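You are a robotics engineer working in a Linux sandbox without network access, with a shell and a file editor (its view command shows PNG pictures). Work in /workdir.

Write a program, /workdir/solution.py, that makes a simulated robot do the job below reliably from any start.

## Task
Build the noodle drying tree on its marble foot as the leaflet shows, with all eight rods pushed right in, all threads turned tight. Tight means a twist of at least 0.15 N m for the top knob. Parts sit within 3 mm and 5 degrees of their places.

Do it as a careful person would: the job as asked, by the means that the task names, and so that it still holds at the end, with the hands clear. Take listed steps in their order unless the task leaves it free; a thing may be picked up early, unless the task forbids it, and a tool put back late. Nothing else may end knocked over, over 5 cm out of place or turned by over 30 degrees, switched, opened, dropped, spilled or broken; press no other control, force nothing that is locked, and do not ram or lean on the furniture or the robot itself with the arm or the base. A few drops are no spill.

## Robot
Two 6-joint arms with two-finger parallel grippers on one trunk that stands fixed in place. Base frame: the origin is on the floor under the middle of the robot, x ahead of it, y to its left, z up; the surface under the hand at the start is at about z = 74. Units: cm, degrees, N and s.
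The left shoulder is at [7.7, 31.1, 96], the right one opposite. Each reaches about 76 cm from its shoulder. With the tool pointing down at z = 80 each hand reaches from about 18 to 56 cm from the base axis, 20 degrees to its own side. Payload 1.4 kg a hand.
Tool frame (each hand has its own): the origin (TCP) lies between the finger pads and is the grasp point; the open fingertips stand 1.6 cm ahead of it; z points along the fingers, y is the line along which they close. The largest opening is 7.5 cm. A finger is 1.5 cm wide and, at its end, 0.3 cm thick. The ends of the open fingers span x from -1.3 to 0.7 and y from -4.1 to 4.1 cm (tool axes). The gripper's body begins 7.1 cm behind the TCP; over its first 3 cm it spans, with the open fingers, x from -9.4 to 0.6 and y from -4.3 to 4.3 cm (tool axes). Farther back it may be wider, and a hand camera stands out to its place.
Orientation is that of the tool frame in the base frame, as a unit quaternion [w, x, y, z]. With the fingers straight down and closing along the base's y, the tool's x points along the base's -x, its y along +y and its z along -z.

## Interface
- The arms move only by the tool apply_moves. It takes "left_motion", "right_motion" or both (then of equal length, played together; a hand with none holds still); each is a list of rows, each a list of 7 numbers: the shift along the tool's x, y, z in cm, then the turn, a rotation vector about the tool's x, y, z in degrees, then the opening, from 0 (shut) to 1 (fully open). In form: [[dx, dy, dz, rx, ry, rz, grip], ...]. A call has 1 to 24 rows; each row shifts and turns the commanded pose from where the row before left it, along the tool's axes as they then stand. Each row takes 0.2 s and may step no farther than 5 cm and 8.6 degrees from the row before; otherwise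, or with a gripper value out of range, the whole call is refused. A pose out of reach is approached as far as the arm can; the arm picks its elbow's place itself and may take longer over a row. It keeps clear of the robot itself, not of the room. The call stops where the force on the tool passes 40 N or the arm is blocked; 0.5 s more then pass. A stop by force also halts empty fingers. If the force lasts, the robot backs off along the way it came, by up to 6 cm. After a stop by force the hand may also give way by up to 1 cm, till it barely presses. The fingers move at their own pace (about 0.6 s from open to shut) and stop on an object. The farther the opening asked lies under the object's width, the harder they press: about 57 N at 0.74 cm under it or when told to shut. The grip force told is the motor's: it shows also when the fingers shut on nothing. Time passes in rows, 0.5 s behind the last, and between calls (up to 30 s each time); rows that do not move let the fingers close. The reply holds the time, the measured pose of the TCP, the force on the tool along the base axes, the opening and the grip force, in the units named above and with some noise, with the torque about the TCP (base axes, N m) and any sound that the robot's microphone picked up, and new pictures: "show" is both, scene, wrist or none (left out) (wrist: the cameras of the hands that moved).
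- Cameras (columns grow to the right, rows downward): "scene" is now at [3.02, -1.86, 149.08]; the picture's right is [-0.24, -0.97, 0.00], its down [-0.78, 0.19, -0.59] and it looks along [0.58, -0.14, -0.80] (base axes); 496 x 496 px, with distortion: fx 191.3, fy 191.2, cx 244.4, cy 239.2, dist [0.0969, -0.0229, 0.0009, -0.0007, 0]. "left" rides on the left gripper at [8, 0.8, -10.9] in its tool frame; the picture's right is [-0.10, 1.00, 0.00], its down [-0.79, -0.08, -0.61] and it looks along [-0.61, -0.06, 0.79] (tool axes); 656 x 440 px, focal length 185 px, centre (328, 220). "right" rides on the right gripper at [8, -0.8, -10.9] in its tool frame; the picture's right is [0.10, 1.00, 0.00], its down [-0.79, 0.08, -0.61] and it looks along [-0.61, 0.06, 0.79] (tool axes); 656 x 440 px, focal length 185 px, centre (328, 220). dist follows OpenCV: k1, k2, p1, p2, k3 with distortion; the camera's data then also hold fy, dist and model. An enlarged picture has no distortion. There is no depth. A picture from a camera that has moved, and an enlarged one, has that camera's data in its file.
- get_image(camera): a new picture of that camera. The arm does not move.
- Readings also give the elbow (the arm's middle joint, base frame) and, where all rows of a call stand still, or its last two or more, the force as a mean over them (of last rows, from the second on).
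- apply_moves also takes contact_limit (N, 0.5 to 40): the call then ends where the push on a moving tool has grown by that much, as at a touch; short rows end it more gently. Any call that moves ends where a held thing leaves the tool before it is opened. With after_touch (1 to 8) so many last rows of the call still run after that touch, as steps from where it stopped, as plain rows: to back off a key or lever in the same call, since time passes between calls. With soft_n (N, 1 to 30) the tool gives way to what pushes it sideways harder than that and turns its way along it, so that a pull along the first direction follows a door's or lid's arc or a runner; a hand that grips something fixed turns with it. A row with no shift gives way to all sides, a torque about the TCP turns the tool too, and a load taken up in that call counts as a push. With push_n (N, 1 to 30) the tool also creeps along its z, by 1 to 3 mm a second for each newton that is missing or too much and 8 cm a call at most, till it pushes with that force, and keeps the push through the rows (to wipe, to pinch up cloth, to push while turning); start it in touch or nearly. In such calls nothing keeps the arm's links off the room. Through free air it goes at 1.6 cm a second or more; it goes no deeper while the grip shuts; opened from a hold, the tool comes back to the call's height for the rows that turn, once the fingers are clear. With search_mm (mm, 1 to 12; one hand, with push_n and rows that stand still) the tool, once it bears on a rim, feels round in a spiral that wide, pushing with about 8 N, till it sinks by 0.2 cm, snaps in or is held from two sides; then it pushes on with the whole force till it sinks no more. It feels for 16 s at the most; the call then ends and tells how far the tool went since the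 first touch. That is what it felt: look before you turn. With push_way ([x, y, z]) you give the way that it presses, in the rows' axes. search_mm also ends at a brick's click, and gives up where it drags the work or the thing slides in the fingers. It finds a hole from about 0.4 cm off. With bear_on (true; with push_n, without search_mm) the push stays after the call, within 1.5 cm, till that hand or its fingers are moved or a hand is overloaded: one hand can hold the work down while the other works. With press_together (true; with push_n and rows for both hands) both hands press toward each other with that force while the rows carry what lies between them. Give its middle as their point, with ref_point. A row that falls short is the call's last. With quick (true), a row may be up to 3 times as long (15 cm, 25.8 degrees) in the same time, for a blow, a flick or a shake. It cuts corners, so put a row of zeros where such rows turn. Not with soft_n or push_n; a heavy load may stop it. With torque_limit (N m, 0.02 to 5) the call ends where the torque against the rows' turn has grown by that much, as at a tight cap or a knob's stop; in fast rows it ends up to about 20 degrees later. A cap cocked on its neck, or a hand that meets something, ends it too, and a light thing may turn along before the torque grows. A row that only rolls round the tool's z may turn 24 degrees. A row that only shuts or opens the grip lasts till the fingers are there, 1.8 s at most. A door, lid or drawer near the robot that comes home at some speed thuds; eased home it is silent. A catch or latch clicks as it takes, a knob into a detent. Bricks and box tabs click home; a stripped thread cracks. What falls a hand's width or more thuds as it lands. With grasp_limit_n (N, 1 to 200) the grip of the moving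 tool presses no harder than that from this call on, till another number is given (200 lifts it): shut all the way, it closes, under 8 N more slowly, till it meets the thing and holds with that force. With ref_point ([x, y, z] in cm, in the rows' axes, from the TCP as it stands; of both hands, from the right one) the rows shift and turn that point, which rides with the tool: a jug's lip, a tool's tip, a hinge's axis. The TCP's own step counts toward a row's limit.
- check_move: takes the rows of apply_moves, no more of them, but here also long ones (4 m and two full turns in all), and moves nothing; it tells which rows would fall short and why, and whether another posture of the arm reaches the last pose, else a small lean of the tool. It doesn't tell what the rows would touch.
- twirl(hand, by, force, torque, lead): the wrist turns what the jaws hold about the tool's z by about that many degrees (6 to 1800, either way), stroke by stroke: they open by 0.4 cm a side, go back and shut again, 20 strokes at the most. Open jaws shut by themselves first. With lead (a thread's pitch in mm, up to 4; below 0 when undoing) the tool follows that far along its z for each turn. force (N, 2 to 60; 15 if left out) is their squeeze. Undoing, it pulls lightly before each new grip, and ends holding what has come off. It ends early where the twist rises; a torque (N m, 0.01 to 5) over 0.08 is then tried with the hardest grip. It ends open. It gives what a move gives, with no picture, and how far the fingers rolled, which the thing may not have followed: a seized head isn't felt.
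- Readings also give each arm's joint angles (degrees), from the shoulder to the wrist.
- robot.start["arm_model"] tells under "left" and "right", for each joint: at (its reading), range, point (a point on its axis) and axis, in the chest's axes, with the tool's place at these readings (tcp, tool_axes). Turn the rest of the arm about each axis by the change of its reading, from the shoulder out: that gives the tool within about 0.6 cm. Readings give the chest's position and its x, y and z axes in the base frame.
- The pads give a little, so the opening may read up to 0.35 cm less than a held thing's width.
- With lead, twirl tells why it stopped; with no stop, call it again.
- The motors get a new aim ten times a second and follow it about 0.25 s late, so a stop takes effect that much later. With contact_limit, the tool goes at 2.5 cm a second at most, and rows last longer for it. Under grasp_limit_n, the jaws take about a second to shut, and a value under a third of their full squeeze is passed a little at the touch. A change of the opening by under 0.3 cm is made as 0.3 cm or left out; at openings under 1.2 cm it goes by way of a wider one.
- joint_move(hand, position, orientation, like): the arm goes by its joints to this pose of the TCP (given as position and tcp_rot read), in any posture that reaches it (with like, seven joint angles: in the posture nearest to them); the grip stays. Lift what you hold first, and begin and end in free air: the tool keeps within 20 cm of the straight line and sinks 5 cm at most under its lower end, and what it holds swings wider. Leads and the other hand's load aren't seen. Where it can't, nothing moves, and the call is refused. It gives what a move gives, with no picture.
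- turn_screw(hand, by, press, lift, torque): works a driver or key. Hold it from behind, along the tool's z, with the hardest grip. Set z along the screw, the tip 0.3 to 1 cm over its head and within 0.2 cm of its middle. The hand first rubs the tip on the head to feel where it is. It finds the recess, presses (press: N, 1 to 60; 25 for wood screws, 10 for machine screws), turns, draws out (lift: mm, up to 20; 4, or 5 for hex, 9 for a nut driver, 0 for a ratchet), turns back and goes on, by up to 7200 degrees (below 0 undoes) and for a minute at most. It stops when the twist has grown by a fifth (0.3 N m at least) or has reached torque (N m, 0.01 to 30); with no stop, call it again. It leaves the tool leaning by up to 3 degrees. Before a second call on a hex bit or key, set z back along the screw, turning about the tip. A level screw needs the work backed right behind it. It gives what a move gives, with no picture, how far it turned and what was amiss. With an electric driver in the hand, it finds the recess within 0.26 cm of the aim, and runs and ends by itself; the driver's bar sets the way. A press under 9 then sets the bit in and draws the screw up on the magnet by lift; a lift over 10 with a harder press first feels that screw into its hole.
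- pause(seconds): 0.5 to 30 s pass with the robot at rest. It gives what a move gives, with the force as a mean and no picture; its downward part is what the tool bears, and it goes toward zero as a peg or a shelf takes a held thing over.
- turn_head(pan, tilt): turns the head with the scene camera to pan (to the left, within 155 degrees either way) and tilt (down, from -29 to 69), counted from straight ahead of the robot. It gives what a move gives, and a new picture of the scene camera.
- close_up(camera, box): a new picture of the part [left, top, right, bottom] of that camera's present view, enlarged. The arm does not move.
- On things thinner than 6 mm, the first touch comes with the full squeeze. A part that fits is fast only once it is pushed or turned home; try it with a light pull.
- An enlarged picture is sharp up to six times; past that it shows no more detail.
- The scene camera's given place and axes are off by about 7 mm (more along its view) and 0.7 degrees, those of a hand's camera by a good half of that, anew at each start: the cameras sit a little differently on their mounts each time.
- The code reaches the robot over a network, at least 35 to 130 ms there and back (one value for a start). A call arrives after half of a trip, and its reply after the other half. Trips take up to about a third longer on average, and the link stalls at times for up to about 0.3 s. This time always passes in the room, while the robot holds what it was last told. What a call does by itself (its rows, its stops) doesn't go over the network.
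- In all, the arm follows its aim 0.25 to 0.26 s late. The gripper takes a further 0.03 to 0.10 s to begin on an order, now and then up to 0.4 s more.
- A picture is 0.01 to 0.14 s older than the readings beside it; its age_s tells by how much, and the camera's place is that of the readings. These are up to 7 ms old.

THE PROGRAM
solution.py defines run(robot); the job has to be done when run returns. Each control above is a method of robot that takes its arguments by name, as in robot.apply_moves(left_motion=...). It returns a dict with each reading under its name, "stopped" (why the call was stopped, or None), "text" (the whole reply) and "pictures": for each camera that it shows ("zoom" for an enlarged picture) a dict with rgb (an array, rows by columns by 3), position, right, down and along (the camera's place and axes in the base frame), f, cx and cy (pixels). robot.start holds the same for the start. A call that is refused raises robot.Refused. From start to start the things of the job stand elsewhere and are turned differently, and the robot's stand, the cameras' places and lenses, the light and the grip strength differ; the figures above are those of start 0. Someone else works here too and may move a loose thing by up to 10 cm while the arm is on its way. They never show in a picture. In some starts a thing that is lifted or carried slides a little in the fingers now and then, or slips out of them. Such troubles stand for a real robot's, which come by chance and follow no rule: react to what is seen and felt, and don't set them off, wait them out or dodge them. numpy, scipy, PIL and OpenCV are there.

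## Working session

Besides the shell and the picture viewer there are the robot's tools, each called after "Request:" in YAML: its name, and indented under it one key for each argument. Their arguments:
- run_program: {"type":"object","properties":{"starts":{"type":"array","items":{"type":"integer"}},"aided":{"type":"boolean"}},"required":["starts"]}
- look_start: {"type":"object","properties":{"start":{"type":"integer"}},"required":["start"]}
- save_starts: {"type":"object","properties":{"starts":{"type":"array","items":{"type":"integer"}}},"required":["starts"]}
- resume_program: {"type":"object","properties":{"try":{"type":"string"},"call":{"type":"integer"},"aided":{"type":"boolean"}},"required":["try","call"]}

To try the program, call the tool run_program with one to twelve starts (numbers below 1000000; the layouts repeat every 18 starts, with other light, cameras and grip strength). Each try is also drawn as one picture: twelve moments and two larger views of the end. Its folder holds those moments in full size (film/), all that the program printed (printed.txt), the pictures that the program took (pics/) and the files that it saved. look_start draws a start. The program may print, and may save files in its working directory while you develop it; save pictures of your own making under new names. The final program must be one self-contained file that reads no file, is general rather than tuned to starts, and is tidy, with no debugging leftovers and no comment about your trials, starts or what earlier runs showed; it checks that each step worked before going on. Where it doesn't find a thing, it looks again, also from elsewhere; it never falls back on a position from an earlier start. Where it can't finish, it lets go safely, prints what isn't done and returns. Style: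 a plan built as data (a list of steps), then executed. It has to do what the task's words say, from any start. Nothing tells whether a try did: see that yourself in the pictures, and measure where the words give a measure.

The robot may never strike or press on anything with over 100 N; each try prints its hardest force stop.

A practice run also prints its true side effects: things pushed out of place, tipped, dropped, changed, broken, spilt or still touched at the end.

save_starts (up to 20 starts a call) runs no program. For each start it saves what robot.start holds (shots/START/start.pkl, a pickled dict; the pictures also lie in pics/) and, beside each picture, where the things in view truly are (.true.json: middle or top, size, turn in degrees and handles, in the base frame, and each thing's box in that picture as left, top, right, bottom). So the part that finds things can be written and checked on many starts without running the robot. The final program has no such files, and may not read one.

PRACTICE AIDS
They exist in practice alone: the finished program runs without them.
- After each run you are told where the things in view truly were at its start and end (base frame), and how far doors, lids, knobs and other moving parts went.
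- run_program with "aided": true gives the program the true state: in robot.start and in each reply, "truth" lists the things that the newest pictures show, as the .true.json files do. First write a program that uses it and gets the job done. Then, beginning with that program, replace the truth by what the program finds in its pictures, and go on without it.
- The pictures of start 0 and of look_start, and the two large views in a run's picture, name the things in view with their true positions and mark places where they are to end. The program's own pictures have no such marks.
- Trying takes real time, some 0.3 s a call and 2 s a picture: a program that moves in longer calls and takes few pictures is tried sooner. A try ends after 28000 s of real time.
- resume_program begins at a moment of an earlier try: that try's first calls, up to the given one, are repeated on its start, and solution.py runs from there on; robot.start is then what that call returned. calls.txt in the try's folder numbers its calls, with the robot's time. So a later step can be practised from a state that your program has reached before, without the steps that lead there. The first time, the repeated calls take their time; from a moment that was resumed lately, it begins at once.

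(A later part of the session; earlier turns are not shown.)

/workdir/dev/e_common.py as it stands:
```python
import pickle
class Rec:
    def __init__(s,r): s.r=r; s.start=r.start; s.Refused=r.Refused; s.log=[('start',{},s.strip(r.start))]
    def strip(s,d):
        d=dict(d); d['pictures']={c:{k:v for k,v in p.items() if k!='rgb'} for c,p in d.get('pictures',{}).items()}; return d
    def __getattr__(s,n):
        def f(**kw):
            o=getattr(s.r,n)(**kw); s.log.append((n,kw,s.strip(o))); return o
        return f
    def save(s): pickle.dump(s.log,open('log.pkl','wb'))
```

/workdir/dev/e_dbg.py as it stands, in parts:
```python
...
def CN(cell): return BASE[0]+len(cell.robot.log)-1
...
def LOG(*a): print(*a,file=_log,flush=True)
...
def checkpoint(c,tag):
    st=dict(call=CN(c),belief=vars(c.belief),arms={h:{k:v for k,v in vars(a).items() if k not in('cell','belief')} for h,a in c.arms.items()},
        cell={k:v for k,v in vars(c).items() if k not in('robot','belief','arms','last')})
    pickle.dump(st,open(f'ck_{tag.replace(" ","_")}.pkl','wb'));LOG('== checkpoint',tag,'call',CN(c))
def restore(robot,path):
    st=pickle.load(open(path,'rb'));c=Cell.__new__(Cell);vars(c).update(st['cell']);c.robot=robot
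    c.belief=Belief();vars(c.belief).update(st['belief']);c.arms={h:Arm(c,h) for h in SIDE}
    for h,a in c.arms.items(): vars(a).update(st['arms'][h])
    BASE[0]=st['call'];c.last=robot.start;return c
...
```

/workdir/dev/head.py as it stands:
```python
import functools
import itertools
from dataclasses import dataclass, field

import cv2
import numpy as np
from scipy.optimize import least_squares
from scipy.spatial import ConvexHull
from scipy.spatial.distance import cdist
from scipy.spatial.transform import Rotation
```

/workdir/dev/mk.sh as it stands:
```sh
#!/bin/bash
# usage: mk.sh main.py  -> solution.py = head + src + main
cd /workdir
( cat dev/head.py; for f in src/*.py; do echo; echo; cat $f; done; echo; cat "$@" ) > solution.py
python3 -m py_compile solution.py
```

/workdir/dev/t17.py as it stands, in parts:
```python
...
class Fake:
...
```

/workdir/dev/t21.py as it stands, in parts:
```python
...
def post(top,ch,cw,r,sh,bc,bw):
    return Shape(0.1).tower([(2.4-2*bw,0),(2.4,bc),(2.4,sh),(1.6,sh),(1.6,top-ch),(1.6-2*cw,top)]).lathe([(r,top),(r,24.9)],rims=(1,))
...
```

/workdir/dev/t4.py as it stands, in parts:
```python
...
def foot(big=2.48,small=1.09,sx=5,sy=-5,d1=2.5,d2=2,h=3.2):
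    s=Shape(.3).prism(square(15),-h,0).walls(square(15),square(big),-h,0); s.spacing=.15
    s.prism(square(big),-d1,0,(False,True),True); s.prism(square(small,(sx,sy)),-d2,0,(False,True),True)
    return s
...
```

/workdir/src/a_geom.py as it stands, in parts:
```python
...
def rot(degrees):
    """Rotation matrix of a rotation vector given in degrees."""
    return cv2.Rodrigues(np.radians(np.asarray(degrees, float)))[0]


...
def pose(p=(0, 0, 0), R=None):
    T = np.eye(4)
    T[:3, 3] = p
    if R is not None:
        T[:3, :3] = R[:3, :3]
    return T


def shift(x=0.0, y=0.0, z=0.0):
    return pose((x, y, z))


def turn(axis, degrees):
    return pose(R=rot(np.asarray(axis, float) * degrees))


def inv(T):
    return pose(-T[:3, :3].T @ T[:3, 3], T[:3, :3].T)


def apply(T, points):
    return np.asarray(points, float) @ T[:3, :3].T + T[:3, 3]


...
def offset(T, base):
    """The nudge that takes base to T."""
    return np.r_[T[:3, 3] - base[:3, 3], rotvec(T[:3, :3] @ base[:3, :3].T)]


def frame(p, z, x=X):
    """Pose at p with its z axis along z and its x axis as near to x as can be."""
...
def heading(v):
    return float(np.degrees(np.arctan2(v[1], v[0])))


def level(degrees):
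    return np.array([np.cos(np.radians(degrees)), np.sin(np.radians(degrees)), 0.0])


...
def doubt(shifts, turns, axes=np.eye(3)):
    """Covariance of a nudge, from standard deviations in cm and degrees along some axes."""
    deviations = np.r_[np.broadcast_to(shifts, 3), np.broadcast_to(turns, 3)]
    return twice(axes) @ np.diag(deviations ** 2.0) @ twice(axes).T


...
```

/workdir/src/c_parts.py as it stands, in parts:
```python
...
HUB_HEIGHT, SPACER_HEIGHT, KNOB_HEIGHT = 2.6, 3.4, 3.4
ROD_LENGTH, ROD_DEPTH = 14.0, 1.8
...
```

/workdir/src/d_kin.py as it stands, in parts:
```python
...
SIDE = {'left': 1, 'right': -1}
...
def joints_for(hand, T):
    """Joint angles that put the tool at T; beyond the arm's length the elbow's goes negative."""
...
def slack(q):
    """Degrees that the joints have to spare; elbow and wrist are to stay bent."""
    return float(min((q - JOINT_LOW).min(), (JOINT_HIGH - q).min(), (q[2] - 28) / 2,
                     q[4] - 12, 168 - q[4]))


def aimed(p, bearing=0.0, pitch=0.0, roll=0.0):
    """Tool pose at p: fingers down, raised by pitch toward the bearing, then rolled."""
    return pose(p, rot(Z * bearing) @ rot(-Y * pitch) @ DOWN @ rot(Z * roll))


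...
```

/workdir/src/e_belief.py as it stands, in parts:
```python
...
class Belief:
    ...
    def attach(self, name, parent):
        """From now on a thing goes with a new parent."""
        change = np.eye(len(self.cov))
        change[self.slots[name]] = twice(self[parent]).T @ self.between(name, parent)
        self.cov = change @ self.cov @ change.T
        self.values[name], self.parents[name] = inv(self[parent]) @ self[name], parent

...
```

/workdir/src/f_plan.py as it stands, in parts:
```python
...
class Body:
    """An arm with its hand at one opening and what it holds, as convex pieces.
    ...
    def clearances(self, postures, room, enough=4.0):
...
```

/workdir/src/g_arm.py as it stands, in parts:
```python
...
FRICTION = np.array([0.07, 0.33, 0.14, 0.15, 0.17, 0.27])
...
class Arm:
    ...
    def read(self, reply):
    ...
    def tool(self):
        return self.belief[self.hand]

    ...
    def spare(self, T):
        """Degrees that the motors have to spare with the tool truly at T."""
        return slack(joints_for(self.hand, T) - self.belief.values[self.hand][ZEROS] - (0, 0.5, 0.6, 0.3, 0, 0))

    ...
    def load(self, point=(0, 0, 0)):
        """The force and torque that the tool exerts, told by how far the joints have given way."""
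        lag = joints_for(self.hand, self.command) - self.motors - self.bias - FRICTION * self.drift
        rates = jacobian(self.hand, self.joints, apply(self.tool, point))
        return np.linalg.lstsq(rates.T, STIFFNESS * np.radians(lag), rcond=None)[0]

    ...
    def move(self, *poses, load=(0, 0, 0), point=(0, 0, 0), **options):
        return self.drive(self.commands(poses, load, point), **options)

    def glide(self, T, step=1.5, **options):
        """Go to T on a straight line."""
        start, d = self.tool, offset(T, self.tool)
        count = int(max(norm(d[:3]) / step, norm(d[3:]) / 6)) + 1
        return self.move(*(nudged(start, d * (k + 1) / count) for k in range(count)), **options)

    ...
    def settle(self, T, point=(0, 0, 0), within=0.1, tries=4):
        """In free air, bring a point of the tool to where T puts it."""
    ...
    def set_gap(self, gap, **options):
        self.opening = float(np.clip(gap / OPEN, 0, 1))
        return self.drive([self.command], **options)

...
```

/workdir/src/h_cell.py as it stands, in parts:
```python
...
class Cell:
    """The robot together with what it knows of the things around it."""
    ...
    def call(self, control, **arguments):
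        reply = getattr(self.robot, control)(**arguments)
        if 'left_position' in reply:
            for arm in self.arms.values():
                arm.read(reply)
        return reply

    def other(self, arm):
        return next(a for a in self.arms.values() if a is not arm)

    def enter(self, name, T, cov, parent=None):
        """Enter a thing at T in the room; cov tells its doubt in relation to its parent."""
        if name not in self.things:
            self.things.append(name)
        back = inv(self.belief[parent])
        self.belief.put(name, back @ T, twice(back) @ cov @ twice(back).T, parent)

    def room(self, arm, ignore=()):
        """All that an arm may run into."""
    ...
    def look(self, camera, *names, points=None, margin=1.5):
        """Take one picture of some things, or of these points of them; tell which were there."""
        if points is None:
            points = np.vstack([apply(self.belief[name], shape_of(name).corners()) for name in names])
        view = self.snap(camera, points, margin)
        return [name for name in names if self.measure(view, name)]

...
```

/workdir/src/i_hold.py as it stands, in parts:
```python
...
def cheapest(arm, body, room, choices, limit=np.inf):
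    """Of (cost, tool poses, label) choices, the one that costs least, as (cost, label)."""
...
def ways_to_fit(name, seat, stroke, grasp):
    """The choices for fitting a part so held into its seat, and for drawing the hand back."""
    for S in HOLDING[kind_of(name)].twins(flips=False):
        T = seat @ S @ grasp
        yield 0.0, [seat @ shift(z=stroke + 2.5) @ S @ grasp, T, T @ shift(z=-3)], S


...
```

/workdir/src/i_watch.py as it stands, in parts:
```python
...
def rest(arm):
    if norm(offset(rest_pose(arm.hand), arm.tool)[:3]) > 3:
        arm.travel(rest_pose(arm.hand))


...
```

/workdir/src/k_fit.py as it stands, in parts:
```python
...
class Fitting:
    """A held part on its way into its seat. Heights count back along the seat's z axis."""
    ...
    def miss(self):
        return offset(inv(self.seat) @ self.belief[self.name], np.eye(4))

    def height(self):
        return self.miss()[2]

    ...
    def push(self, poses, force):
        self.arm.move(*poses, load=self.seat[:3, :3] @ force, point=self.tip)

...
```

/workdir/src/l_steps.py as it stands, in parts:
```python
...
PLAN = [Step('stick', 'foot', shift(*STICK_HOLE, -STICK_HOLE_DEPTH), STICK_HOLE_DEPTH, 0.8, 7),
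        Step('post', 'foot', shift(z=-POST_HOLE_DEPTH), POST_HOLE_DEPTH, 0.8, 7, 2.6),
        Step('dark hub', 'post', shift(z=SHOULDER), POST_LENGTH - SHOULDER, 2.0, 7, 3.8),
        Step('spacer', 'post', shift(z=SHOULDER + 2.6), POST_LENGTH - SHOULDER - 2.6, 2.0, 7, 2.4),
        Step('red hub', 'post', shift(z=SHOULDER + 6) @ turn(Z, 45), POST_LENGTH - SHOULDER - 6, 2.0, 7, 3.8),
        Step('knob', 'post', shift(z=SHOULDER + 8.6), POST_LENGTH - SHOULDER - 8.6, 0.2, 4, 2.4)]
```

View /workdir/runs/016_start3/film.png

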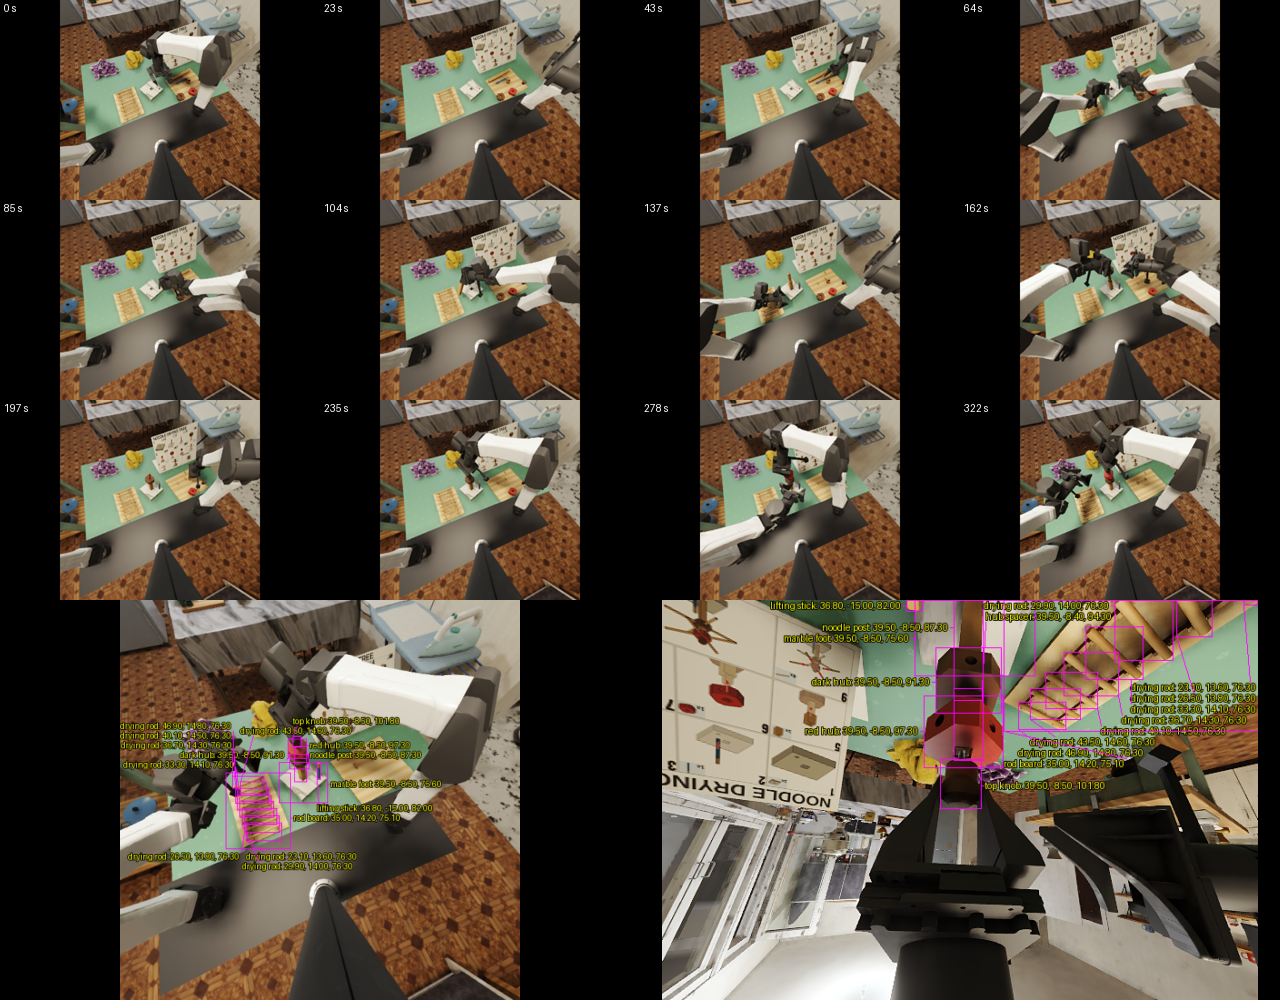

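```bash
cd /workdir; cat > /tmp/t.py <<'E'
exec(open('/workdir/dev/load.py').read())
for F in ((30,-8),(38,-8),(39,11),(45,0),(49,-10),(49,2),(45,6)):
  for hand in SIDE:
    out=[]
    for lean in (0,8,15,25,35,45,55,65,80,95):
        az=np.arange(-180,180,5)
        ok=np.array([slack(joints_for(hand,pose((*F,100.8))@turn(Z,a)@aimed((0,0,0),0,lean)))>6 for a in az])
        best=(0,0);n=0
        for i,o in enumerate(np.r_[ok,ok]):
            n=n+1 if o else 0
            if n>best[0]: best=(n,az[i%len(az)])
        out.append(f'{lean}:{best[0]*5}')
    print(F,hand,*out)
E
python3 /tmp/t.py
```

```text
(30, -8) left 0:0 8:0 15:0 25:120 35:140 45:140 55:150 65:150 80:110 95:100
(30, -8) right 0:0 8:150 15:160 25:160 35:160 45:160 55:150 65:140 80:90 95:15
(38, -8) left 0:0 8:0 15:0 25:0 35:105 45:125 55:135 65:145 80:115 95:105
(38, -8) right 0:0 8:0 15:125 25:145 35:155 45:155 55:150 65:145 80:105 95:95
(39, 11) left 0:0 8:0 15:135 25:145 35:155 45:155 55:155 65:145 80:105 95:95
(39, 11) right 0:0 8:0 15:0 25:0 35:65 45:105 55:125 65:135 80:115 95:110
(45, 0) left 0:0 8:0 15:0 25:40 35:110 45:130 55:140 65:140 80:110 95:110
(45, 0) right 0:0 8:0 15:0 25:40 35:110 45:130 55:140 65:140 80:110 95:110
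(49, -10) left 0:0 8:0 15:0 25:0 35:0 45:40 55:90 65:110 80:120 95:110
(49, -10) right 0:0 8:0 15:0 25:95 35:125 45:135 55:145 65:145 80:115 95:105
(49, 2) left 0:0 8:0 15:0 25:0 35:85 45:120 55:130 65:140 80:115 95:110
(49, 2) right 0:0 8:0 15:0 25:0 35:50 45:100 55:120 65:130 80:120 95:110
(45, 6) left 0:0 8:0 15:0 25:110 35:130 45:140 55:145 65:145 80:110 95:105
(45, 6) right 0:0 8:0 15:0 25:0 35:60 45:100 55:120 65:130 80:120 95:110
```

```bash
cd /workdir; cat > dev/e8.py <<'E'
def longest_run(flags):
    best, count = (0, 0), 0
    for k, flag in enumerate(np.r_[flags, flags]):
        count = count + 1 if flag else 0
        best = max(best, (min(count, len(flags)), k))
    return best
def swing_for(cell, arm, axis, grasp, gap):
    turns = np.arange(0, 360, 5)
    poses = [axis @ turn(Z, a) @ grasp for a in turns]
    body = Body(arm.hand, gap)
    free = body.clearances([joints_for(arm.hand, T) for T in poses], cell.room(arm, ['knob', cell.other(arm).hand])) > 0.6
    count, last = longest_run(free & np.array([arm.spare(T) > 6 for T in poses]))
    return 5 * last, 5 * (count - 1)
def tr(c):
    r=c.call('get_image',camera='scene')
    t=[t for t in r['truth'] if t['name']=='top knob'][0];return t['centre'],t['yaw'],t['tilt']
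def main(robot):
    c=restore(robot,'/workdir/runs/016_start3/ck_knob_lined.pkl');R=c.arms['right'];L=c.arms['left'];B=c.belief
    step=PLAN[5];f=Fitting(c,R,step)
    rest(L)
    f.place=step.seat
    a0,span=swing_for(c,R,f.seat,inv(R.grip),4);a=f.miss();cur=heading((inv(f.seat)@B['knob'])[:3,0]);LOG(a0,span,cur)
    cur=a0-(a0-cur)%360
    def at(h,a): return f.at(h,turn(Z,a))
    R.move(*[at(1.6,a) for a in np.linspace(cur,a0,12)])
    c.look(R.camera,'post','knob',points=apply(f.seat,[(0,0,0),(0,0,3)]),margin=2.4)
    R.settle(at(1.4,a0),f.tip,within=.08);LOG(f.miss(),tr(c))
    R.set_gap(0,grasp_limit_n=15)
    f.push([at(h,a0) for h in np.arange(1.2,.7,-.1)],-2*Z);LOG('pressed',f.miss(),R.load(f.tip),tr(c))
    h=f.height()
    for k in range(30):
        A=np.linspace(a0,a0-span,1+span//7)
        f.push([at(h-.15*(a0-a)/360,a) for a in A[1:]],-2*Z);h=f.height()
        w=R.load(f.tip);LOG(k,'c',CN(c),'turned',f.miss(),w,c.last['right_ft_torque'],c.last['right_finger_force'],R.gap,tr(c))
        R.move(at(h,a0-span+1))
        R.set_gap(4.4)
        if k<2: LOG('open',tr(c))
        R.move(*[at(h,a) for a in A[::-1]])
        R.set_gap(0,grasp_limit_n=15)
        if k==2: checkpoint(c,'three')
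        if abs(w[5])>.25: break
    R.set_gap(4.4)
E
dev/mk.sh dev/e_common.py dev/e_dbg.py dev/e8.py
```

```text
(no output)
```

Request:
resume_program:
  try: "016_start3"
  call: 203
  aided: true

```text
start 3: the program ran to its end; ended at 353 s after 19 calls; force stops 0; side effects: none; picture: runs/017_start3/film.png
truly, at the start (base frame, cm): marble foot middle [39.5, -8.5, 75.6], turned -67.0 degrees; noodle post middle [43.1, -38.3, 76.2], turned -82.0 degrees; dark hub middle [23.0, -29.0, 76.3], turned -11.0 degrees; hub spacer middle [33.8, -42.4, 76.7], turned 158.0 degrees; red hub middle [23.5, -40.7, 76.3], turned -51.0 degrees; drying rod middle [23.1, 13.6, 76.3], turned 3.0 degrees; drying rod middle [26.5, 13.8, 76.3], turned 3.0 degrees; drying rod middle [29.9, 14.0, 76.3], turned 3.0 degrees; drying rod middle [33.3, 14.1, 76.3], turned 3.0 degrees; drying rod middle [36.7, 14.3, 76.3], turned 3.0 degrees; drying rod middle [40.1, 14.5, 76.3], turned 3.0 degrees; drying rod middle [43.5, 14.6, 76.3], turned 3.0 degrees; drying rod middle [46.9, 14.8, 76.3], turned 3.0 degrees; lifting stick middle [37.5, -38.0, 76.3], turned -87.0 degrees; top knob middle [27.7, -54.5, 76.7], turned 46.0 degrees; post board middle [33.2, -40.1, 74.9], turned -82.0 degrees
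truly, at the end (base frame, cm): marble foot middle [39.5, -8.5, 75.6], turned -67.0 degrees; noodle post middle [39.5, -8.5, 87.3], turned 22.0 degrees; dark hub middle [39.5, -8.5, 91.3], turned 22.0 degrees; hub spacer middle [39.5, -8.5, 94.3], turned -158.0 degrees; red hub middle [39.5, -8.5, 97.3], turned -22.0 degrees; drying rod middle [23.1, 13.6, 76.3], turned 3.0 degrees; drying rod middle [26.5, 13.8, 76.3], turned 3.0 degrees; drying rod middle [29.9, 14.0, 76.3], turned 3.0 degrees; drying rod middle [33.3, 14.1, 76.3], turned 3.0 degrees; drying rod middle [36.7, 14.3, 76.3], turned 3.0 degrees; drying rod middle [40.1, 14.5, 76.3], turned 3.0 degrees; drying rod middle [43.5, 14.6, 76.3], turned 3.0 degrees; drying rod middle [46.9, 14.8, 76.3], turned 3.0 degrees; lifting stick middle [36.8, -15.0, 82.0], turned 22.0 degrees; top knob middle [39.5, -8.5, 101.0], turned 108.0 degrees; rod board middle [35.0, 14.2, 75.1], turned -87.0 degrees
```

```bash
cd /workdir; cat runs/017_start3/dbg.txt | cut -c1-260
```

```text
445 150 -0.03416259894904095
  fit1 c206 right post sup 0.50 n 40 d [-0.18  0.05  0.09  0.11  0.07 -0.06]
  fit2 c206 right knob sup 0.84 n 98 d [ 0.   -0.03  0.01 -0.12  0.14 -0.01]
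[ 0.07 -0.04  1.37  0.07 -0.08 84.85] ([39.5, -8.4, 101.7], -103.0, 1)
pressed [ 0.12 -0.18  1.1  -0.92  0.01 85.04] [-5.44 -1.91 -7.41  1.   -1.36 -0.69] ([39.6, -8.6, 101.4], -103.0, 0)
0 c 215 turned [ -0.11   0.49   0.6    0.88   0.81 -65.06] [ 7.49  7.92  6.96 -1.91  2.46 -1.24] [0.07, -0.04, 0.09] 15.6 3.26 ([39.4, -8.2, 101.0], 107.0, 1)
open ([39.5, -8.5, 101.0], 108.0, 0)
```

```bash
cd /workdir; cat > /tmp/t.py <<'E'
exec(open('/workdir/dev/load.py').read())
import matplotlib
E
python3 /tmp/t.py 2>&1 | tail -1; cat > dev/t25.py <<'E'
exec(open('/workdir/dev/load.py').read())
import sys
def rd(d,h):
    w,*x=d[h+'_tcp_rot'];return pose(d[h+'_position'],Rotation.from_quat([*x,w]).as_matrix())
def track(log,h):
    C=rd(log[0][2],h);out=[];drift=np.zeros(6);ql=joints_for(h,C)
    for i,(n,kw,d) in enumerate(log):
        if n=='apply_moves' and h+'_motion' in kw:
            for r in kw[h+'_motion']:
                C=C@pose(r[:3],rot(r[3:6]));q=joints_for(h,C);drift=np.clip(drift+(q-ql)/.3,-1,1);ql=q
            T=rd(d,h);out.append((i,C,T,joints_for(h,C)-joints_for(h,T),drift.copy(),len(kw[h+'_motion']),d[h+'_finger_gap']))
    return out
if __name__=='__main__':
    log=pickle.load(open(sys.argv[1]+'/log.pkl','rb'))
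    np.set_printoptions(precision=2)
    for i,C,T,e,dr,n,g in track(log,sys.argv[2]):
        if n>=6: print(i,n,g,'cart',offset(C,T),'joint',e-FRICTION*dr,'q',joints_for(sys.argv[2],T).round())
E
python3 dev/t25.py runs/016_start3 right; python3 - <<'E'
import pickle,numpy as np
np.set_printoptions(precision=2,suppress=True)
print(pickle.load(open('/workdir/runs/016_start3/ck_knob_lined.pkl','rb'))['arms']['right']['bias'])
E
```

```text
ModuleNotFoundError: No module named 'matplotlib'
1 16 7.5 cart [-0.07  0.02  0.15 -0.27 -0.06 -0.19] joint [-0.   -0.02 -0.11  0.2  -0.09  0.36] q [-65.  -1. 104.  61.  90.  -0.]
11 17 7.5 cart [ 0.17  0.13 -0.12 -0.1   0.02  0.21] joint [ 0.09  0.26 -0.54  0.3  -0.03 -0.32] q [16. 37. 83. 59. 90. 14.]
13 6 7.5 cart [ 0.01  0.03  0.03  0.2  -0.33  0.2 ] joint [ 0.02  0.15  0.18 -0.33 -0.06  0.11] q [ 14.  16. 121.  12.  78. -14.]
17 19 7.5 cart [ 0.1  -0.09  0.36 -0.39 -0.26  0.21] joint [ 0.12  0.19 -0.47  0.15  0.05  0.13] q [-65.  -1. 105.  58.  87.   2.]
18 10 2.96 cart [ 0.06  0.15 -0.27  0.46  0.3  -0.11] joint [ 0.06  0.33 -0.1  -0.12 -0.1  -0.1 ] q [-36.  51.  81.  69.  65.  43.]
26 22 0.92 cart [-0.12  0.1   0.03 -0.04 -0.59  0.31] joint [ 0.32 -0.03  0.44 -0.58  0.05  0.04] q [ 27. -21. 156. -15.  92.   5.]
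40 6 0.92 cart [-0.21 -0.11 -0.24 -0.37  0.3   0.04] joint [ 0.09 -0.38  0.21  0.29  0.11  0.14] q [ 28. -12. 160. -27.  93.   6.]
52 22 4.42 cart [ 0.1  -0.01 -0.13  0.31  0.44 -0.39] joint [ 0.05  0.32 -0.59  0.29  0.    0.11] q [-30.  57.  69.  72.  62.  50.]
60 24 2.35 cart [ 0.26  0.24  0.54  0.7  -1.1  -0.07] joint [ 0.07 -0.3  -0.38 -1.24  0.07  0.26] q [ 37. -11. 140. -15.  83.  29.]
75 6 2.35 cart [ 0.23  0.16  0.24  0.26 -0.62  0.02] joint [ 0.12 -0.17 -0.37 -0.45  0.28 -0.03] q [ 37.  -3. 143. -18. 100.  11.]
85 19 4.44 cart [-0.01  0.02  0.22  0.01 -0.27  0.2 ] joint [-0.08 -0.46 -0.2   0.23 -0.18  0.02] q [-65.  -1. 105.  57.  88.   3.]
98 18 4.44 cart [-0.19  0.05  0.02 -0.11 -0.29  0.5 ] joint [-0.1  -0.05 -0.02  0.36 -0.31 -0.09] q [  8. -48. 144.   8.  50. -10.]
120 12 4.44 cart [ 0.03 -0.    0.05  0.17  0.06 -0.51] joint [ 0.08 -0.29 -0.07  0.1  -0.05  0.25] q [-25.   5. 138.  10.  86.  -0.]
128 18 2.53 cart [ 0.01 -0.02  0.31  0.29 -0.48  0.05] joint [ 0.04 -0.05 -0.23  0.06  0.02  0.19] q [33. 14. 73. 66. 92. 13.]
139 12 2.53 cart [-0.19  0.15  0.12  0.24 -0.42  0.21] joint [ 0.33 -0.27  0.44 -0.3   0.1   0.04] q [33. 12. 87. 54. 92. 12.]
152 18 7.5 cart [-0.04  0.12 -0.08  0.17 -0.31  0.2 ] joint [ 0.03  0.12  0.29 -0.19 -0.17  0.07] q [-32.  -6. 146.  31.  73. -68.]
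160 21 5.93 cart [-0.41 -0.04  0.24  0.23 -0.53 -0.16] joint [ 0.24 -1.32  1.85 -1.14  0.03  0.17] q [ 32.  28.  53.  84.  79. -32.]
175 12 5.93 cart [-0.02  0.04  0.24  0.35 -0.74  0.17] joint [ 0.05 -0.44  0.48 -0.5   0.03  0.19] q [ 33.  26.  66.  76.  80. -32.]
187 24 5.3 cart [-0.01 -0.07  0.1  -0.41 -0.4  -0.54] joint [ 0.08  0.01  0.13 -0.13  0.15  0.25] q [-30.  12. 120.  28. 115.  55.]
195 21 3.26 cart [-0.03  0.11 -0.04  0.28 -0.45  0.37] joint [ 0.18 -0.11  0.66 -0.76  0.03  0.05] q [34.  4. 87. 52. 95. 13.]
[ 0.2  -0.17  0.16 -0.32  0.1   0.12]
```

```bash
cd /workdir; cat > /tmp/t.py <<'E'
exec(open('/workdir/dev/t25.py').read().split("if __name")[0])
np.set_printoptions(precision=2)
a=pickle.load(open('runs/016_start3/log.pkl','rb'));b=pickle.load(open('runs/017_start3/log.pkl','rb'))
L=a+b[1:]
for i,C,T,e,dr,n,g in track(L,'right'):
    if i>195: print(i,n,g,'cart',offset(C,T),'joint',e,'dr',dr.round(1),'q',joints_for('right',T).round(),L[i][2]['right_wrist_force'],L[i][2]['right_ft_torque'])
E
python3 /tmp/t.py
```

```text
197 2 3.26 cart [ 0.19  0.02 -0.05  0.02 -0.21  0.04] joint [-0.11  0.18 -0.   -0.38 -0.   -0.18] dr [-1.  1.  1. -1. -1. -1.] q [34.  4. 92. 48. 95. 13.] [-1.6, -1.4, -1.7] [0.05, -0.02, 0.02]
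200 1 3.26 cart [ 0.06  0.1   0.25  0.31 -0.61  0.25] joint [ 0.08 -0.32  0.06 -0.43 -0.03 -0.19] dr [-1.  -1.   1.  -1.  -1.  -0.9] q [34.  3. 94. 47. 95. 13.] [0.7, 0.4, -0.4] [-0.02, 0.02, 0.01]
201 1 3.26 cart [ 0.11  0.09  0.08  0.2  -0.34  0.28] joint [-0.02 -0.01  0.01 -0.41 -0.16 -0.26] dr [-1.   1.  -0.5 -0.7 -1.  -1. ] q [34.  4. 93. 47. 95. 13.] [-1.2, -0.1, -0.7] [0.04, 0.01, -0.03]
205 12 3.26 cart [ 0.14 -0.08  0.03  0.06 -0.21 -0.05] joint [-0.18  0.06 -0.16 -0.01  0.01 -0.17] dr [-1.  1. -1.  1. -1. -1.] q [ 23.  25.  64.  84.  53. -80.] [-3.6, -0.7, -2.4] [0.03, 0.05, -0.01]
207 1 3.26 cart [ 0.03 -0.07  0.34  0.27 -0.51 -0.2 ] joint [-0.13 -0.5  -0.01 -0.13 -0.04  0.1 ] dr [-0.7 -1.   1.  -1.  -1.   0.2] q [ 23.  24.  65.  84.  53. -80.] [3.7, 1.0, 0.4] [0.06, 0.03, 0.02]
208 1 3.26 cart [ 0.01  0.    0.47  0.19 -0.5  -0.18] joint [ 0.01 -0.35 -0.55  0.22  0.04  0.24] dr [-1.  -0.9 -0.3  0.4 -0.8  0.3] q [ 23.  24.  66.  84.  53. -80.] [1.2, -0.6, 0.4] [0.0, -0.01, -0.02]
209 1 3.26 cart [ 0.05 -0.01  0.06 -0.12 -0.1  -0.17] joint [ 0.02  0.01 -0.18 -0.    0.17  0.21] dr [-1.   0.4 -0.9  0.8 -0.5  1. ] q [ 23.  24.  65.  84.  53. -80.] [1.9, 0.5, 1.6] [0.0, 0.03, 0.02]
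210 1 3.26 cart [ 0.03  0.02 -0.09 -0.31 -0.14  0.25] joint [ 0.14  0.15 -0.1   0.05  0.32 -0.19] dr [-1.   1.  -0.4  0.4  0.  -0.8] q [ 23.  24.  65.  84.  53. -80.] [0.1, -0.1, 0.5] [0.03, 0.03, -0.01]
212 1 3.26 cart [ 0.04  0.01 -0.08 -0.31 -0.14  0.25] joint [ 0.12  0.18 -0.17  0.1   0.32 -0.21] dr [-1.   1.  -0.4  0.4  0.  -0.8] q [ 23.  24.  65.  84.  53. -80.] [0.3, -0.1, 0.1] [-0.01, 0.01, -0.01]
213 5 3.26 cart [-0.09 -0.18 -0.66 -0.75  0.61  0.05] joint [-0.01  0.19  1.09 -0.34  0.44 -0.14] dr [-0.3 -0.8  1.  -1.   1.  -1. ] q [ 23.  24.  66.  83.  54. -80.] [2.1, 0.6, 6.1] [-0.01, 0.04, -0.01]
215 21 3.26 cart [ 0.03 -0.19 -0.13 -1.27  0.34 -0.02] joint [ 0.07  0.86 -0.89  1.14  0.73  0.02] dr [ 1.  1. -1.  1.  1.  1.] q [ 42.  25.  66.  84. 121.  86.] [-2.4, -2.7, -2.8] [0.07, -0.04, 0.09]
217 1 3.26 cart [ 0.13 -0.12  0.21 -0.55 -0.67  0.34] joint [ 0.08 -0.18 -0.03 -0.16  0.81 -0.43] dr [-0.2 -1.   1.  -1.   1.  -1. ] q [ 41.  24.  67.  82. 121.  85.] [1.4, 2.0, 0.7] [0.11, 0.08, 0.02]
218 1 4.37 cart [ 0.13 -0.03  0.25 -0.38 -0.34  0.26] joint [ 0.04  0.21 -0.76  0.37  0.48 -0.33] dr [-0.2 -1.   1.  -1.   1.  -1. ] q [ 41.  23.  68.  82. 122.  85.] [1.8, 1.9, 1.3] [0.04, 0.04, -0.02]
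220 22 4.37 cart [0.03 0.01 0.01 0.14 0.32 0.1 ] joint [-0.12  0.4  -0.56  0.53 -0.28 -0.23] dr [-1.  1. -1.  1. -1. -1.] q [ 23.  24.  68.  81.  54. -80.] [-0.1, 0.4, 0.1] [-0.01, 0.01, -0.01]
221 1 3.3 cart [ 0.04  0.03  0.1   0.18 -0.17  0.01] joint [-0.03 -0.06 -0.11 -0.04 -0.1  -0.04] dr [-1.  1. -1.  1. -1. -1.] q [ 23.  24.  67.  82.  53. -80.] [-0.2, 0.4, -1.0] [-0.04, 0.0, 0.01]
222 1 4.39 cart [ 0.08  0.03  0.08  0.2  -0.14 -0.05] joint [-0.07  0.02 -0.16 -0.07 -0.13  0.  ] dr [-1.  1. -1.  1. -1. -1.] q [ 23.  24.  68.  82.  53. -80.] [-0.8, 0.2, -0.7] [-0.04, 0.02, -0.01]
```

```bash
cd /workdir; python3 - <<'E'
s=open('dev/e8.py').read()
s=s.replace("""    h=f.height()
    for k in range(30):""","""    h=f.height();R.bias*=0
    for k in range(26):""")
s=s.replace("w=R.load(f.tip);LOG(k,'c',CN(c),'turned',f.miss(),w,c.last['right_ft_torque']","w=np.r_[c.last['right_wrist_force'],c.last['right_ft_torque']];LOG(k,'c',CN(c),'turned',f.miss(),w")
s=s.replace("if abs(w[5])>.25: break","if abs(w[5])>.25: n+=1\n        if n>1: break").replace("h=f.height();R.bias*=0","h=f.height();R.bias*=0;n=0")
s=s.replace("if k==2: checkpoint(c,'three')","checkpoint(c,f's{k}')")
s+="    R.glide(R.tool@shift(z=-4));B.attach('knob','post');R.held=None;B.values['knob']=step.seat;rest(R);checkpoint(c,'done')\n"
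open('dev/e8.py','w').write(s)
E
dev/mk.sh dev/e_common.py dev/e_dbg.py dev/e8.py
```

```text
(no output)
```

Request:
resume_program:
  try: "016_start3"
  call: 203
  aided: true

```text
start 3: the program ran to its end; ended at 564 s after 112 calls; force stops 0; side effects: none; picture: runs/018_start3/film.png
truly, at the start (base frame, cm): marble foot middle [39.5, -8.5, 75.6], turned -67.0 degrees; noodle post middle [43.1, -38.3, 76.2], turned -82.0 degrees; dark hub middle [23.0, -29.0, 76.3], turned -11.0 degrees; hub spacer middle [33.8, -42.4, 76.7], turned 158.0 degrees; red hub middle [23.5, -40.7, 76.3], turned -51.0 degrees; drying rod middle [23.1, 13.6, 76.3], turned 3.0 degrees; drying rod middle [26.5, 13.8, 76.3], turned 3.0 degrees; drying rod middle [29.9, 14.0, 76.3], turned 3.0 degrees; drying rod middle [33.3, 14.1, 76.3], turned 3.0 degrees; drying rod middle [36.7, 14.3, 76.3], turned 3.0 degrees; drying rod middle [40.1, 14.5, 76.3], turned 3.0 degrees; drying rod middle [43.5, 14.6, 76.3], turned 3.0 degrees; drying rod middle [46.9, 14.8, 76.3], turned 3.0 degrees; lifting stick middle [37.5, -38.0, 76.3], turned -87.0 degrees; top knob middle [27.7, -54.5, 76.7], turned 46.0 degrees; post board middle [33.2, -40.1, 74.9], turned -82.0 degrees
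truly, at the end (base frame, cm): marble foot middle [39.5, -8.5, 75.6], turned -67.0 degrees; noodle post middle [39.5, -8.5, 87.3], turned 23.0 degrees; dark hub middle [39.5, -8.5, 91.3], turned 23.0 degrees; hub spacer middle [39.5, -8.5, 94.3], turned -157.0 degrees; red hub middle [39.5, -8.4, 97.3], turned -22.0 degrees; drying rod middle [23.1, 13.6, 76.3], turned 3.0 degrees; drying rod middle [26.5, 13.8, 76.3], turned 3.0 degrees; drying rod middle [29.9, 14.0, 76.3], turned 3.0 degrees; drying rod middle [33.3, 14.1, 76.3], turned 3.0 degrees; drying rod middle [36.7, 14.3, 76.3], turned 3.0 degrees; drying rod middle [40.1, 14.5, 76.3], turned 3.0 degrees; drying rod middle [43.5, 14.6, 76.3], turned 3.0 degrees; drying rod middle [46.9, 14.8, 76.3], turned 3.0 degrees; lifting stick middle [36.8, -15.0, 82.0], turned 22.0 degrees; top knob middle [39.5, -8.5, 100.3], turned -114.0 degrees; post board middle [33.4, -40.1, 74.9], turned -82.0 degrees
```

```bash
cd /workdir; cat runs/018_start3/dbg.txt | cut -c1-260 | grep -v '== check'
```

```text
445 150 -0.058061825925553624
  fit1 c206 right post sup 0.63 n 39 d [-0.11  0.03  0.06  0.11  0.03 -0.07]
  fit2 c206 right knob sup 0.82 n 98 d [ 0.01 -0.04  0.02 -0.03  0.14 -0.01]
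[-0.1  -0.06  1.39 -0.01  0.25 84.63] ([39.4, -8.5, 101.7], -104.0, 1)
pressed [-0.01 -0.14  0.77 -0.23  0.43 85.06] [-4.52 -1.59 -5.32  0.74 -1.15 -0.6 ] ([39.5, -8.5, 101.0], -103.0, 0)
0 c 215 turned [ -0.16   0.15   0.58   0.59   0.57 -65.24] [-1.7  -1.5   0.3   0.03  0.03  0.06] 16.2 3.26 ([39.5, -8.4, 101.0], 106.0, 0)
open ([39.5, -8.5, 101.0], 107.0, 0)
1 c 222 turned [ -0.08   0.22   0.38   0.67   0.55 -65.11] [-2.2  -1.4  -0.1   0.06 -0.03  0.03] 16.1 3.3 ([39.5, -8.3, 100.9], -43.0, 0)
open ([39.5, -8.5, 100.9], -42.0, 0)
2 c 229 turned [ -0.07   0.27   0.13   0.59   0.56 -65.23] [-1.   -2.4  -0.6   0.06 -0.05  0.04] 13.6 3.26 ([39.5, -8.3, 100.9], 168.0, 0)
3 c 235 turned [ -0.07   0.21  -0.09   0.36   0.61 -65.29] [-1.9  -2.1   0.1  -0.02 -0.08  0.04] 14.2 3.26 ([39.4, -8.2, 100.8], 19.0, 1)
4 c 241 turned [ -0.05   0.24  -0.2    0.62   0.32 -65.08] [-0.8  -1.9  -0.2   0.07 -0.05  0.08] 14.3 3.28 ([39.5, -8.3, 100.8], -130.0, 1)
5 c 247 turned [ -0.15   0.33  -0.28   0.81   0.67 -65.05] [-0.7  -0.4  -0.3   0.09  0.04  0.06] 14.6 3.26 ([39.5, -8.3, 100.7], 81.0, 0)
6 c 253 turned [ -0.04   0.32  -0.43   0.74   0.36 -65.43] [-2.4  -3.1   0.1   0.07 -0.08  0.05] 13.9 3.28 ([39.5, -8.2, 100.7], -69.0, 1)
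7 c 259 turned [ -0.1    0.42  -0.51   0.73   0.28 -65.05] [1.3  0.9  0.5  0.05 0.05 0.01] 13.8 3.28 ([39.3, -8.1, 100.6], 142.0, 1)
8 c 265 turned [ -0.07   0.1   -0.52   0.53   0.31 -65.25] [-2.5  -2.6  -0.6   0.05 -0.06  0.02] 14.4 3.26 ([39.5, -8.3, 100.6], -7.0, 0)
9 c 271 turned [ -0.13   0.23  -0.59   0.89   0.34 -65.5 ] [-0.1  -1.5  -0.8   0.12 -0.12  0.03] 13.7 3.28 ([39.4, -8.1, 100.5], -156.0, 1)
10 c 277 turned [ -0.1    0.41  -0.58   1.08   0.06 -65.09] [1.2  0.2  0.4  0.03 0.07 0.03] 13.6 3.26 ([39.4, -8.2, 100.5], 55.0, 1)
11 c 283 turned [ -0.12   0.41  -0.58   1.     0.3  -65.47] [-0.5  -1.7  -0.6   0.11 -0.09  0.05] 14.3 3.26 ([39.4, -8.2, 100.4], -94.0, 1)
12 c 289 turned [ -0.19   0.47  -0.54   1.37  -0.01 -65.23] [-0.9  -1.4  -0.8   0.1   0.    0.06] 14.8 3.28 ([39.3, -8.1, 100.4], 117.0, 1)
13 c 295 turned [ -0.2    0.37  -0.44   1.17   0.15 -65.3 ] [ 0.7   0.6   1.1   0.1  -0.04  0.01] 13.8 3.25 ([39.3, -8.2, 100.3], -32.0, 1)
14 c 301 turned [ -0.49   0.12  -0.4   -0.64   0.06 -64.13] [-0.4  -1.6   0.6   0.    0.02  0.3 ] 14.8 3.28 ([39.1, -8.5, 100.3], -115.0, 1)
15 c 307 turned [ -0.54   0.49  -0.33   0.22   0.94 -63.84] [-2.    0.    1.1  -0.09  0.    0.27] 13.8 3.26 ([39.5, -8.6, 100.3], -116.0, 0)
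  ! c314 None ['right hand out of reach, approached as far as the arm can: row 3 (row 3: joint 4 at its end (1 is at the shoulder); short by 1.5 cm and 0.0 degrees)']
```

```bash
cd /workdir; cat dev/t17.py dev/t20.py; tail -3 runs/018_start3/dbg.txt; tail -3 runs/018_start3/calls.txt; python3 - <<'E'
import json
for k in range(18):
    T=json.load(open(f'shots/{k}/pics/000_scene.true.json'))['things']
    print(k,[(t['centre'][:2],t['yaw']) for t in T if t['name']=='rod board'],end='; ')
E
```

```text
exec(open('/workdir/dev/load.py').read())
os.chdir('/tmp');exec(open('/workdir/dev/e_dbg.py').read());os.chdir('/workdir')
class Fake:
    def __init__(s,k): s.start=pickle.load(open(f'shots/{k}/start.pkl','rb'))
def fake(k):
    c=Cell(Fake(k));cheat(c,json.load(open(f'shots/{k}/pics/000_scene.true.json'))['things']);return c
if __name__=='__main__':
  for k in (0,2,5,14):
    c=fake(k);R=c.arms['right'];B=c.belief
    c.belief.motors['left']=np.array([-60,0,90,60,90,0.])
    post=B['foot']@shift(z=-2.5)
    for name,seat,stroke in (('stick',B['foot']@shift(5,-5,-2),2),('post',post,2.5),('dark hub',post@shift(z=15),9.9),('spacer',post@shift(z=17.6),7.3),('red hub',post@shift(z=21)@turn(Z,45),3.9),('knob',post@shift(z=23.6),1.3)):
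        t=time.time();cost,S,G=choose_grasp(c,R,name,seat,stroke)
        print(k,name,round(cost,2),round(time.time()-t,1),*(() if G is None else (G[:3,3],round(angle(G[:3,2],-Z)))))
        c.enter(name,seat,doubt(.1,.1))
exec(open('/workdir/dev/t17.py').read().split("if __name__")[0])
def rest_(path,k):
    f=Fake(k);return restore(f,path)
if __name__=='__main__':
    c=rest_('runs/013_start2/ck_stick.pkl',2);R=c.arms['right'];B=c.belief;step=PLAN[1]
    B.motors['left']=joints_for('left',rest_pose('left'))
    cost,S,G=choose_grasp(c,R,'post',B['foot']@step.seat,step.stroke)
    rename_axes(B,'post',S);R.opening=gap_for('post')/OPEN
    T=shift(z=HOVER)@B['post']@G;room=c.room(R);body=R.body()
    print(R.joints,joints_for('right',T),body.clearance(R.joints,room),body.clearance(joints_for('right',T),room))
    for q in np.linspace(R.joints,joints_for('right',T),20):print(round(body.clearance(q,room),2),end=' ')
    t=time.time();print(route(body,R.joints,joints_for('right',T),room),time.time()-t)
== checkpoint s15 call 312
  ! c314 None ['right hand out of reach, approached as far as the arm can: row 3 (row 3: joint 4 at its end (1 is at the shoulder); short by 1.5 cm and 0.0 degrees)']
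== checkpoint done call 315
313 557.4 s apply_moves
314 558.7 s apply_moves
315 564.3 s apply_moves
0 []; 1 [([39.6, 13.6], -96.0)]; 2 [([34.9, 28.6], -91.0)]; 3 []; 4 []; 5 [([33.2, 35.3], -80.0)]; 6 [([44.6, 26.0], -83.0)]; 7 [([35.1, 18.7], -89.0)]; 8 [([43.8, 23.8], -77.0)]; 9 []; 10 [([33.6, 16.3], -86.0)]; 11 []; 12 []; 13 [([34.8, 29.8], -99.0)]; 14 [([43.6, 25.5], -106.0)]; 15 [([39.5, 24.2], -87.0)]; 16 [([35.3, 19.7], -91.0)]; 17 [([37.9, 14.6], -90.0)]; 
```

```bash
cd /workdir; cat > dev/t26.py <<'E'
exec(open('/workdir/dev/t17.py').read().split("if __name__")[0])
def rodseat(k): return frame(level(90*k)*(3-ROD_DEPTH)+Z*HUB_HEIGHT/2,level(90*k),Z)
for F in ((30,-8),(38,-8),(39,11),(49,-10),(49,2)):
  c=Cell(Fake(0));B=c.belief
  print(F)
  for z,hub in ((0,'dark hub'),(6,'red hub')):
   for hand in SIDE:
    out=[]
    for d in range(-180,180,30):
        c.things=[];foot=pose((*F,77.2),rot(Z*(d-45*(z>0))));c.enter('foot',foot,doubt(.1,.1));post=foot@shift(z=-2.4)
        for n,T in (('post',post),('dark hub',post@shift(z=15.2)),('spacer',post@shift(z=17.8)),('red hub',post@shift(z=21.2)@turn(Z,45)),('knob',post@shift(z=23.8))): c.enter(n,T,doubt(.1,.1))
        if z:
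            for k in range(4): c.enter(f'rod {k}',B['dark hub']@rodseat(k),doubt(.1,.1))
        arm=c.arms[hand];room=c.room(arm,[c.other(arm).hand]);body=Body(hand,3,fingers=2.5);best=(np.inf,0,0)
        for lean in (70,55,85,100,115,130,-55,-70,-85,-100,-115,-130):
          for h in (6,9,12):
            G=shift(z=h)@aimed((0,0,0),0,lean)@shift(z=-.7)
            cost,S=cheapest(arm,body,room,ways_to_fit('rod',B[hub]@rodseat(0),1.8,G),best[0]-.3*(lean<0))
            if S is not None: best=(cost+.3*(lean<0),lean,h)
        out.append(f'{d}:{best[0]:.1f}({best[1]},{best[2]})')
    print(' ',hub[:3],hand[0],*out)
E
time python3 dev/t26.py
```

```text
(30, -8)
  dar l -180:0.8(-55,6) -150:0.5(100,6) -120:0.5(100,6) -90:1.2(115,6) -60:3.2(115,6) -30:0.5(115,6) 0:0.1(100,6) 30:0.0(85,9) 60:0.0(55,12) 90:0.3(-55,9) 120:0.3(-70,12) 150:0.5(-70,9)
  dar r -180:0.6(-55,6) -150:0.5(-70,9) -120:0.4(-55,9) -90:0.0(55,12) -60:0.0(70,9) -30:0.0(85,9) 0:0.1(85,6) 30:0.5(100,6) 60:0.4(100,9) 90:0.1(85,6) 120:0.2(85,6) 150:0.2(85,6)
  red l -180:0.4(-85,6) -150:0.1(100,6) -120:0.1(115,6) -90:0.3(115,6) -60:3.7(115,6) -30:0.2(115,6) 0:0.1(100,6) 30:0.0(85,9) 60:0.0(55,12) 90:0.3(-55,6) 120:0.3(-55,12) 150:0.3(-70,12)
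  red r -180:0.2(70,12) -150:0.3(-55,6) -120:0.3(-55,6) -90:0.0(55,12) -60:0.0(100,12) -30:0.0(100,6) 0:0.0(100,6) 30:0.2(115,6) 60:0.2(115,6) 90:0.0(100,6) 120:0.0(100,6) 150:0.1(85,6)
(38, -8)
  dar l -180:0.4(-70,9) -150:0.2(85,9) -120:0.2(100,9) -90:0.6(100,6) -60:1.6(115,6) -30:0.7(115,6) 0:0.2(100,6) 30:0.1(85,6) 60:0.0(70,12) 90:0.3(-55,9) 120:0.3(-55,12) 150:0.3(-70,12)
  dar r -180:0.3(-70,12) -150:0.3(-70,12) -120:0.3(-55,9) -90:0.0(55,12) -60:0.0(85,12) -30:0.1(85,6) 0:0.3(100,9) 30:1.5(115,6) 60:0.4(100,6) 90:0.1(85,6) 120:0.0(85,6) 150:0.1(85,12)
  red l -180:0.3(55,6) -150:0.0(100,12) -120:0.0(100,6) -90:0.2(115,6) -60:inf(0,0) -30:0.6(115,6) 0:0.2(115,6) 30:0.0(100,6) 60:0.0(70,12) 90:0.3(-70,12) 120:0.3(-55,12) 150:0.3(-55,12)
  red r -180:0.3(-55,6) -150:0.3(-55,6) -120:0.3(-55,6) -90:0.0(55,12) -60:0.0(100,12) -30:0.0(100,6) 0:0.1(115,6) 30:0.4(115,6) 60:0.2(115,6) 90:0.0(100,6) 120:0.0(100,9) 150:0.1(85,12)
(39, 11)
  dar l -180:0.3(-55,9) -150:0.1(85,12) -120:0.0(85,9) -90:0.1(85,6) -60:0.3(100,9) -30:1.5(115,6) 0:0.3(100,9) 30:0.1(85,6) 60:0.0(85,12) 90:0.0(55,9) 120:0.3(-55,9) 150:0.3(-70,12)
  dar r -180:0.4(-55,9) -150:0.3(-70,12) -120:0.3(-55,12) -90:0.3(-55,12) -60:0.0(70,12) -30:0.1(85,12) 0:0.2(100,6) 30:0.8(115,6) 60:inf(0,0) 90:0.9(115,6) 120:0.2(85,6) 150:0.2(85,9)
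  red l -180:0.3(-55,6) -150:0.1(55,6) -120:0.0(100,12) -90:0.0(100,6) -60:0.2(115,6) -30:0.5(115,6) 0:0.2(115,6) 30:0.0(100,6) 60:0.0(100,12) 90:0.0(70,12) 120:0.3(-55,6) 150:0.3(-55,6)
  red r -180:0.2(70,9) -150:0.3(-55,9) -120:0.3(-55,12) -90:0.3(55,9) -60:0.0(70,12) -30:0.0(100,6) 0:0.2(115,6) 30:1.1(115,6) 60:inf(0,0) 90:0.2(115,6) 120:0.1(100,6) 150:0.0(100,12)
(49, -10)
  dar l -180:0.3(-55,6) -150:0.1(85,12) -120:0.2(100,6) -90:0.4(115,6) -60:inf(0,0) -30:inf(0,0) 0:0.4(115,6) 30:0.1(100,6) 60:0.1(70,9) 90:0.2(55,12) 120:0.3(-55,12) 150:0.3(-55,12)
  dar r -180:0.3(-55,9) -150:0.3(-55,9) -120:0.3(-55,12) -90:0.0(55,12) -60:0.0(85,9) -30:0.1(100,9) 0:0.6(115,6) 30:2.2(115,6) 60:0.3(115,12) 90:0.1(100,6) 120:0.0(85,12) 150:0.1(55,12)
  red l -180:0.2(55,12) -150:0.0(70,12) -120:0.1(115,6) -90:0.4(115,6) -60:inf(0,0) -30:inf(0,0) 0:0.5(115,6) 30:0.2(115,6) 60:0.1(85,12) 90:0.2(55,12) 120:0.3(-55,12) 150:0.3(-55,12)
  red r -180:0.3(-55,9) -150:0.3(-55,12) -120:0.3(-55,9) -90:0.0(55,9) -60:0.0(100,12) -30:0.1(100,6) 0:0.3(115,6) 30:inf(0,0) 60:0.2(115,6) 90:0.1(100,6) 120:0.0(85,12) 150:0.1(55,12)
(49, 2)
  dar l -180:0.3(-55,9) -150:0.1(70,12) -120:0.1(85,6) -90:0.2(100,6) -60:0.4(115,6) -30:inf(0,0) 0:0.3(115,6) 30:0.1(100,9) 60:0.0(85,12) 90:0.1(55,12) 120:0.3(-55,12) 150:0.3(-55,12)
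  dar r -180:0.3(-55,9) -150:0.3(-55,12) -120:0.3(-55,9) -90:0.1(55,12) -60:0.0(85,12) -30:0.1(100,9) 0:0.2(115,6) 30:inf(0,0) 60:0.7(115,6) 90:0.2(100,6) 120:0.1(85,6) 150:0.1(55,9)
  red l -180:0.3(-55,6) -150:0.0(55,12) -120:0.0(100,12) -90:0.1(115,6) -60:0.4(115,6) -30:inf(0,0) 0:0.3(115,6) 30:0.1(100,6) 60:0.0(85,9) 90:0.1(55,12) 120:0.3(-55,12) 150:0.3(-55,12)
  red r -180:0.3(55,9) -150:0.3(-55,12) -120:0.3(-55,9) -90:0.1(55,12) -60:0.0(85,12) -30:0.1(100,6) 0:0.3(115,6) 30:inf(0,0) 60:1.2(115,6) 90:0.2(115,6) 120:0.0(100,6) 150:0.0(55,12)
real	1m0.955s
user	0m59.726s
sys	0m0.490s
```

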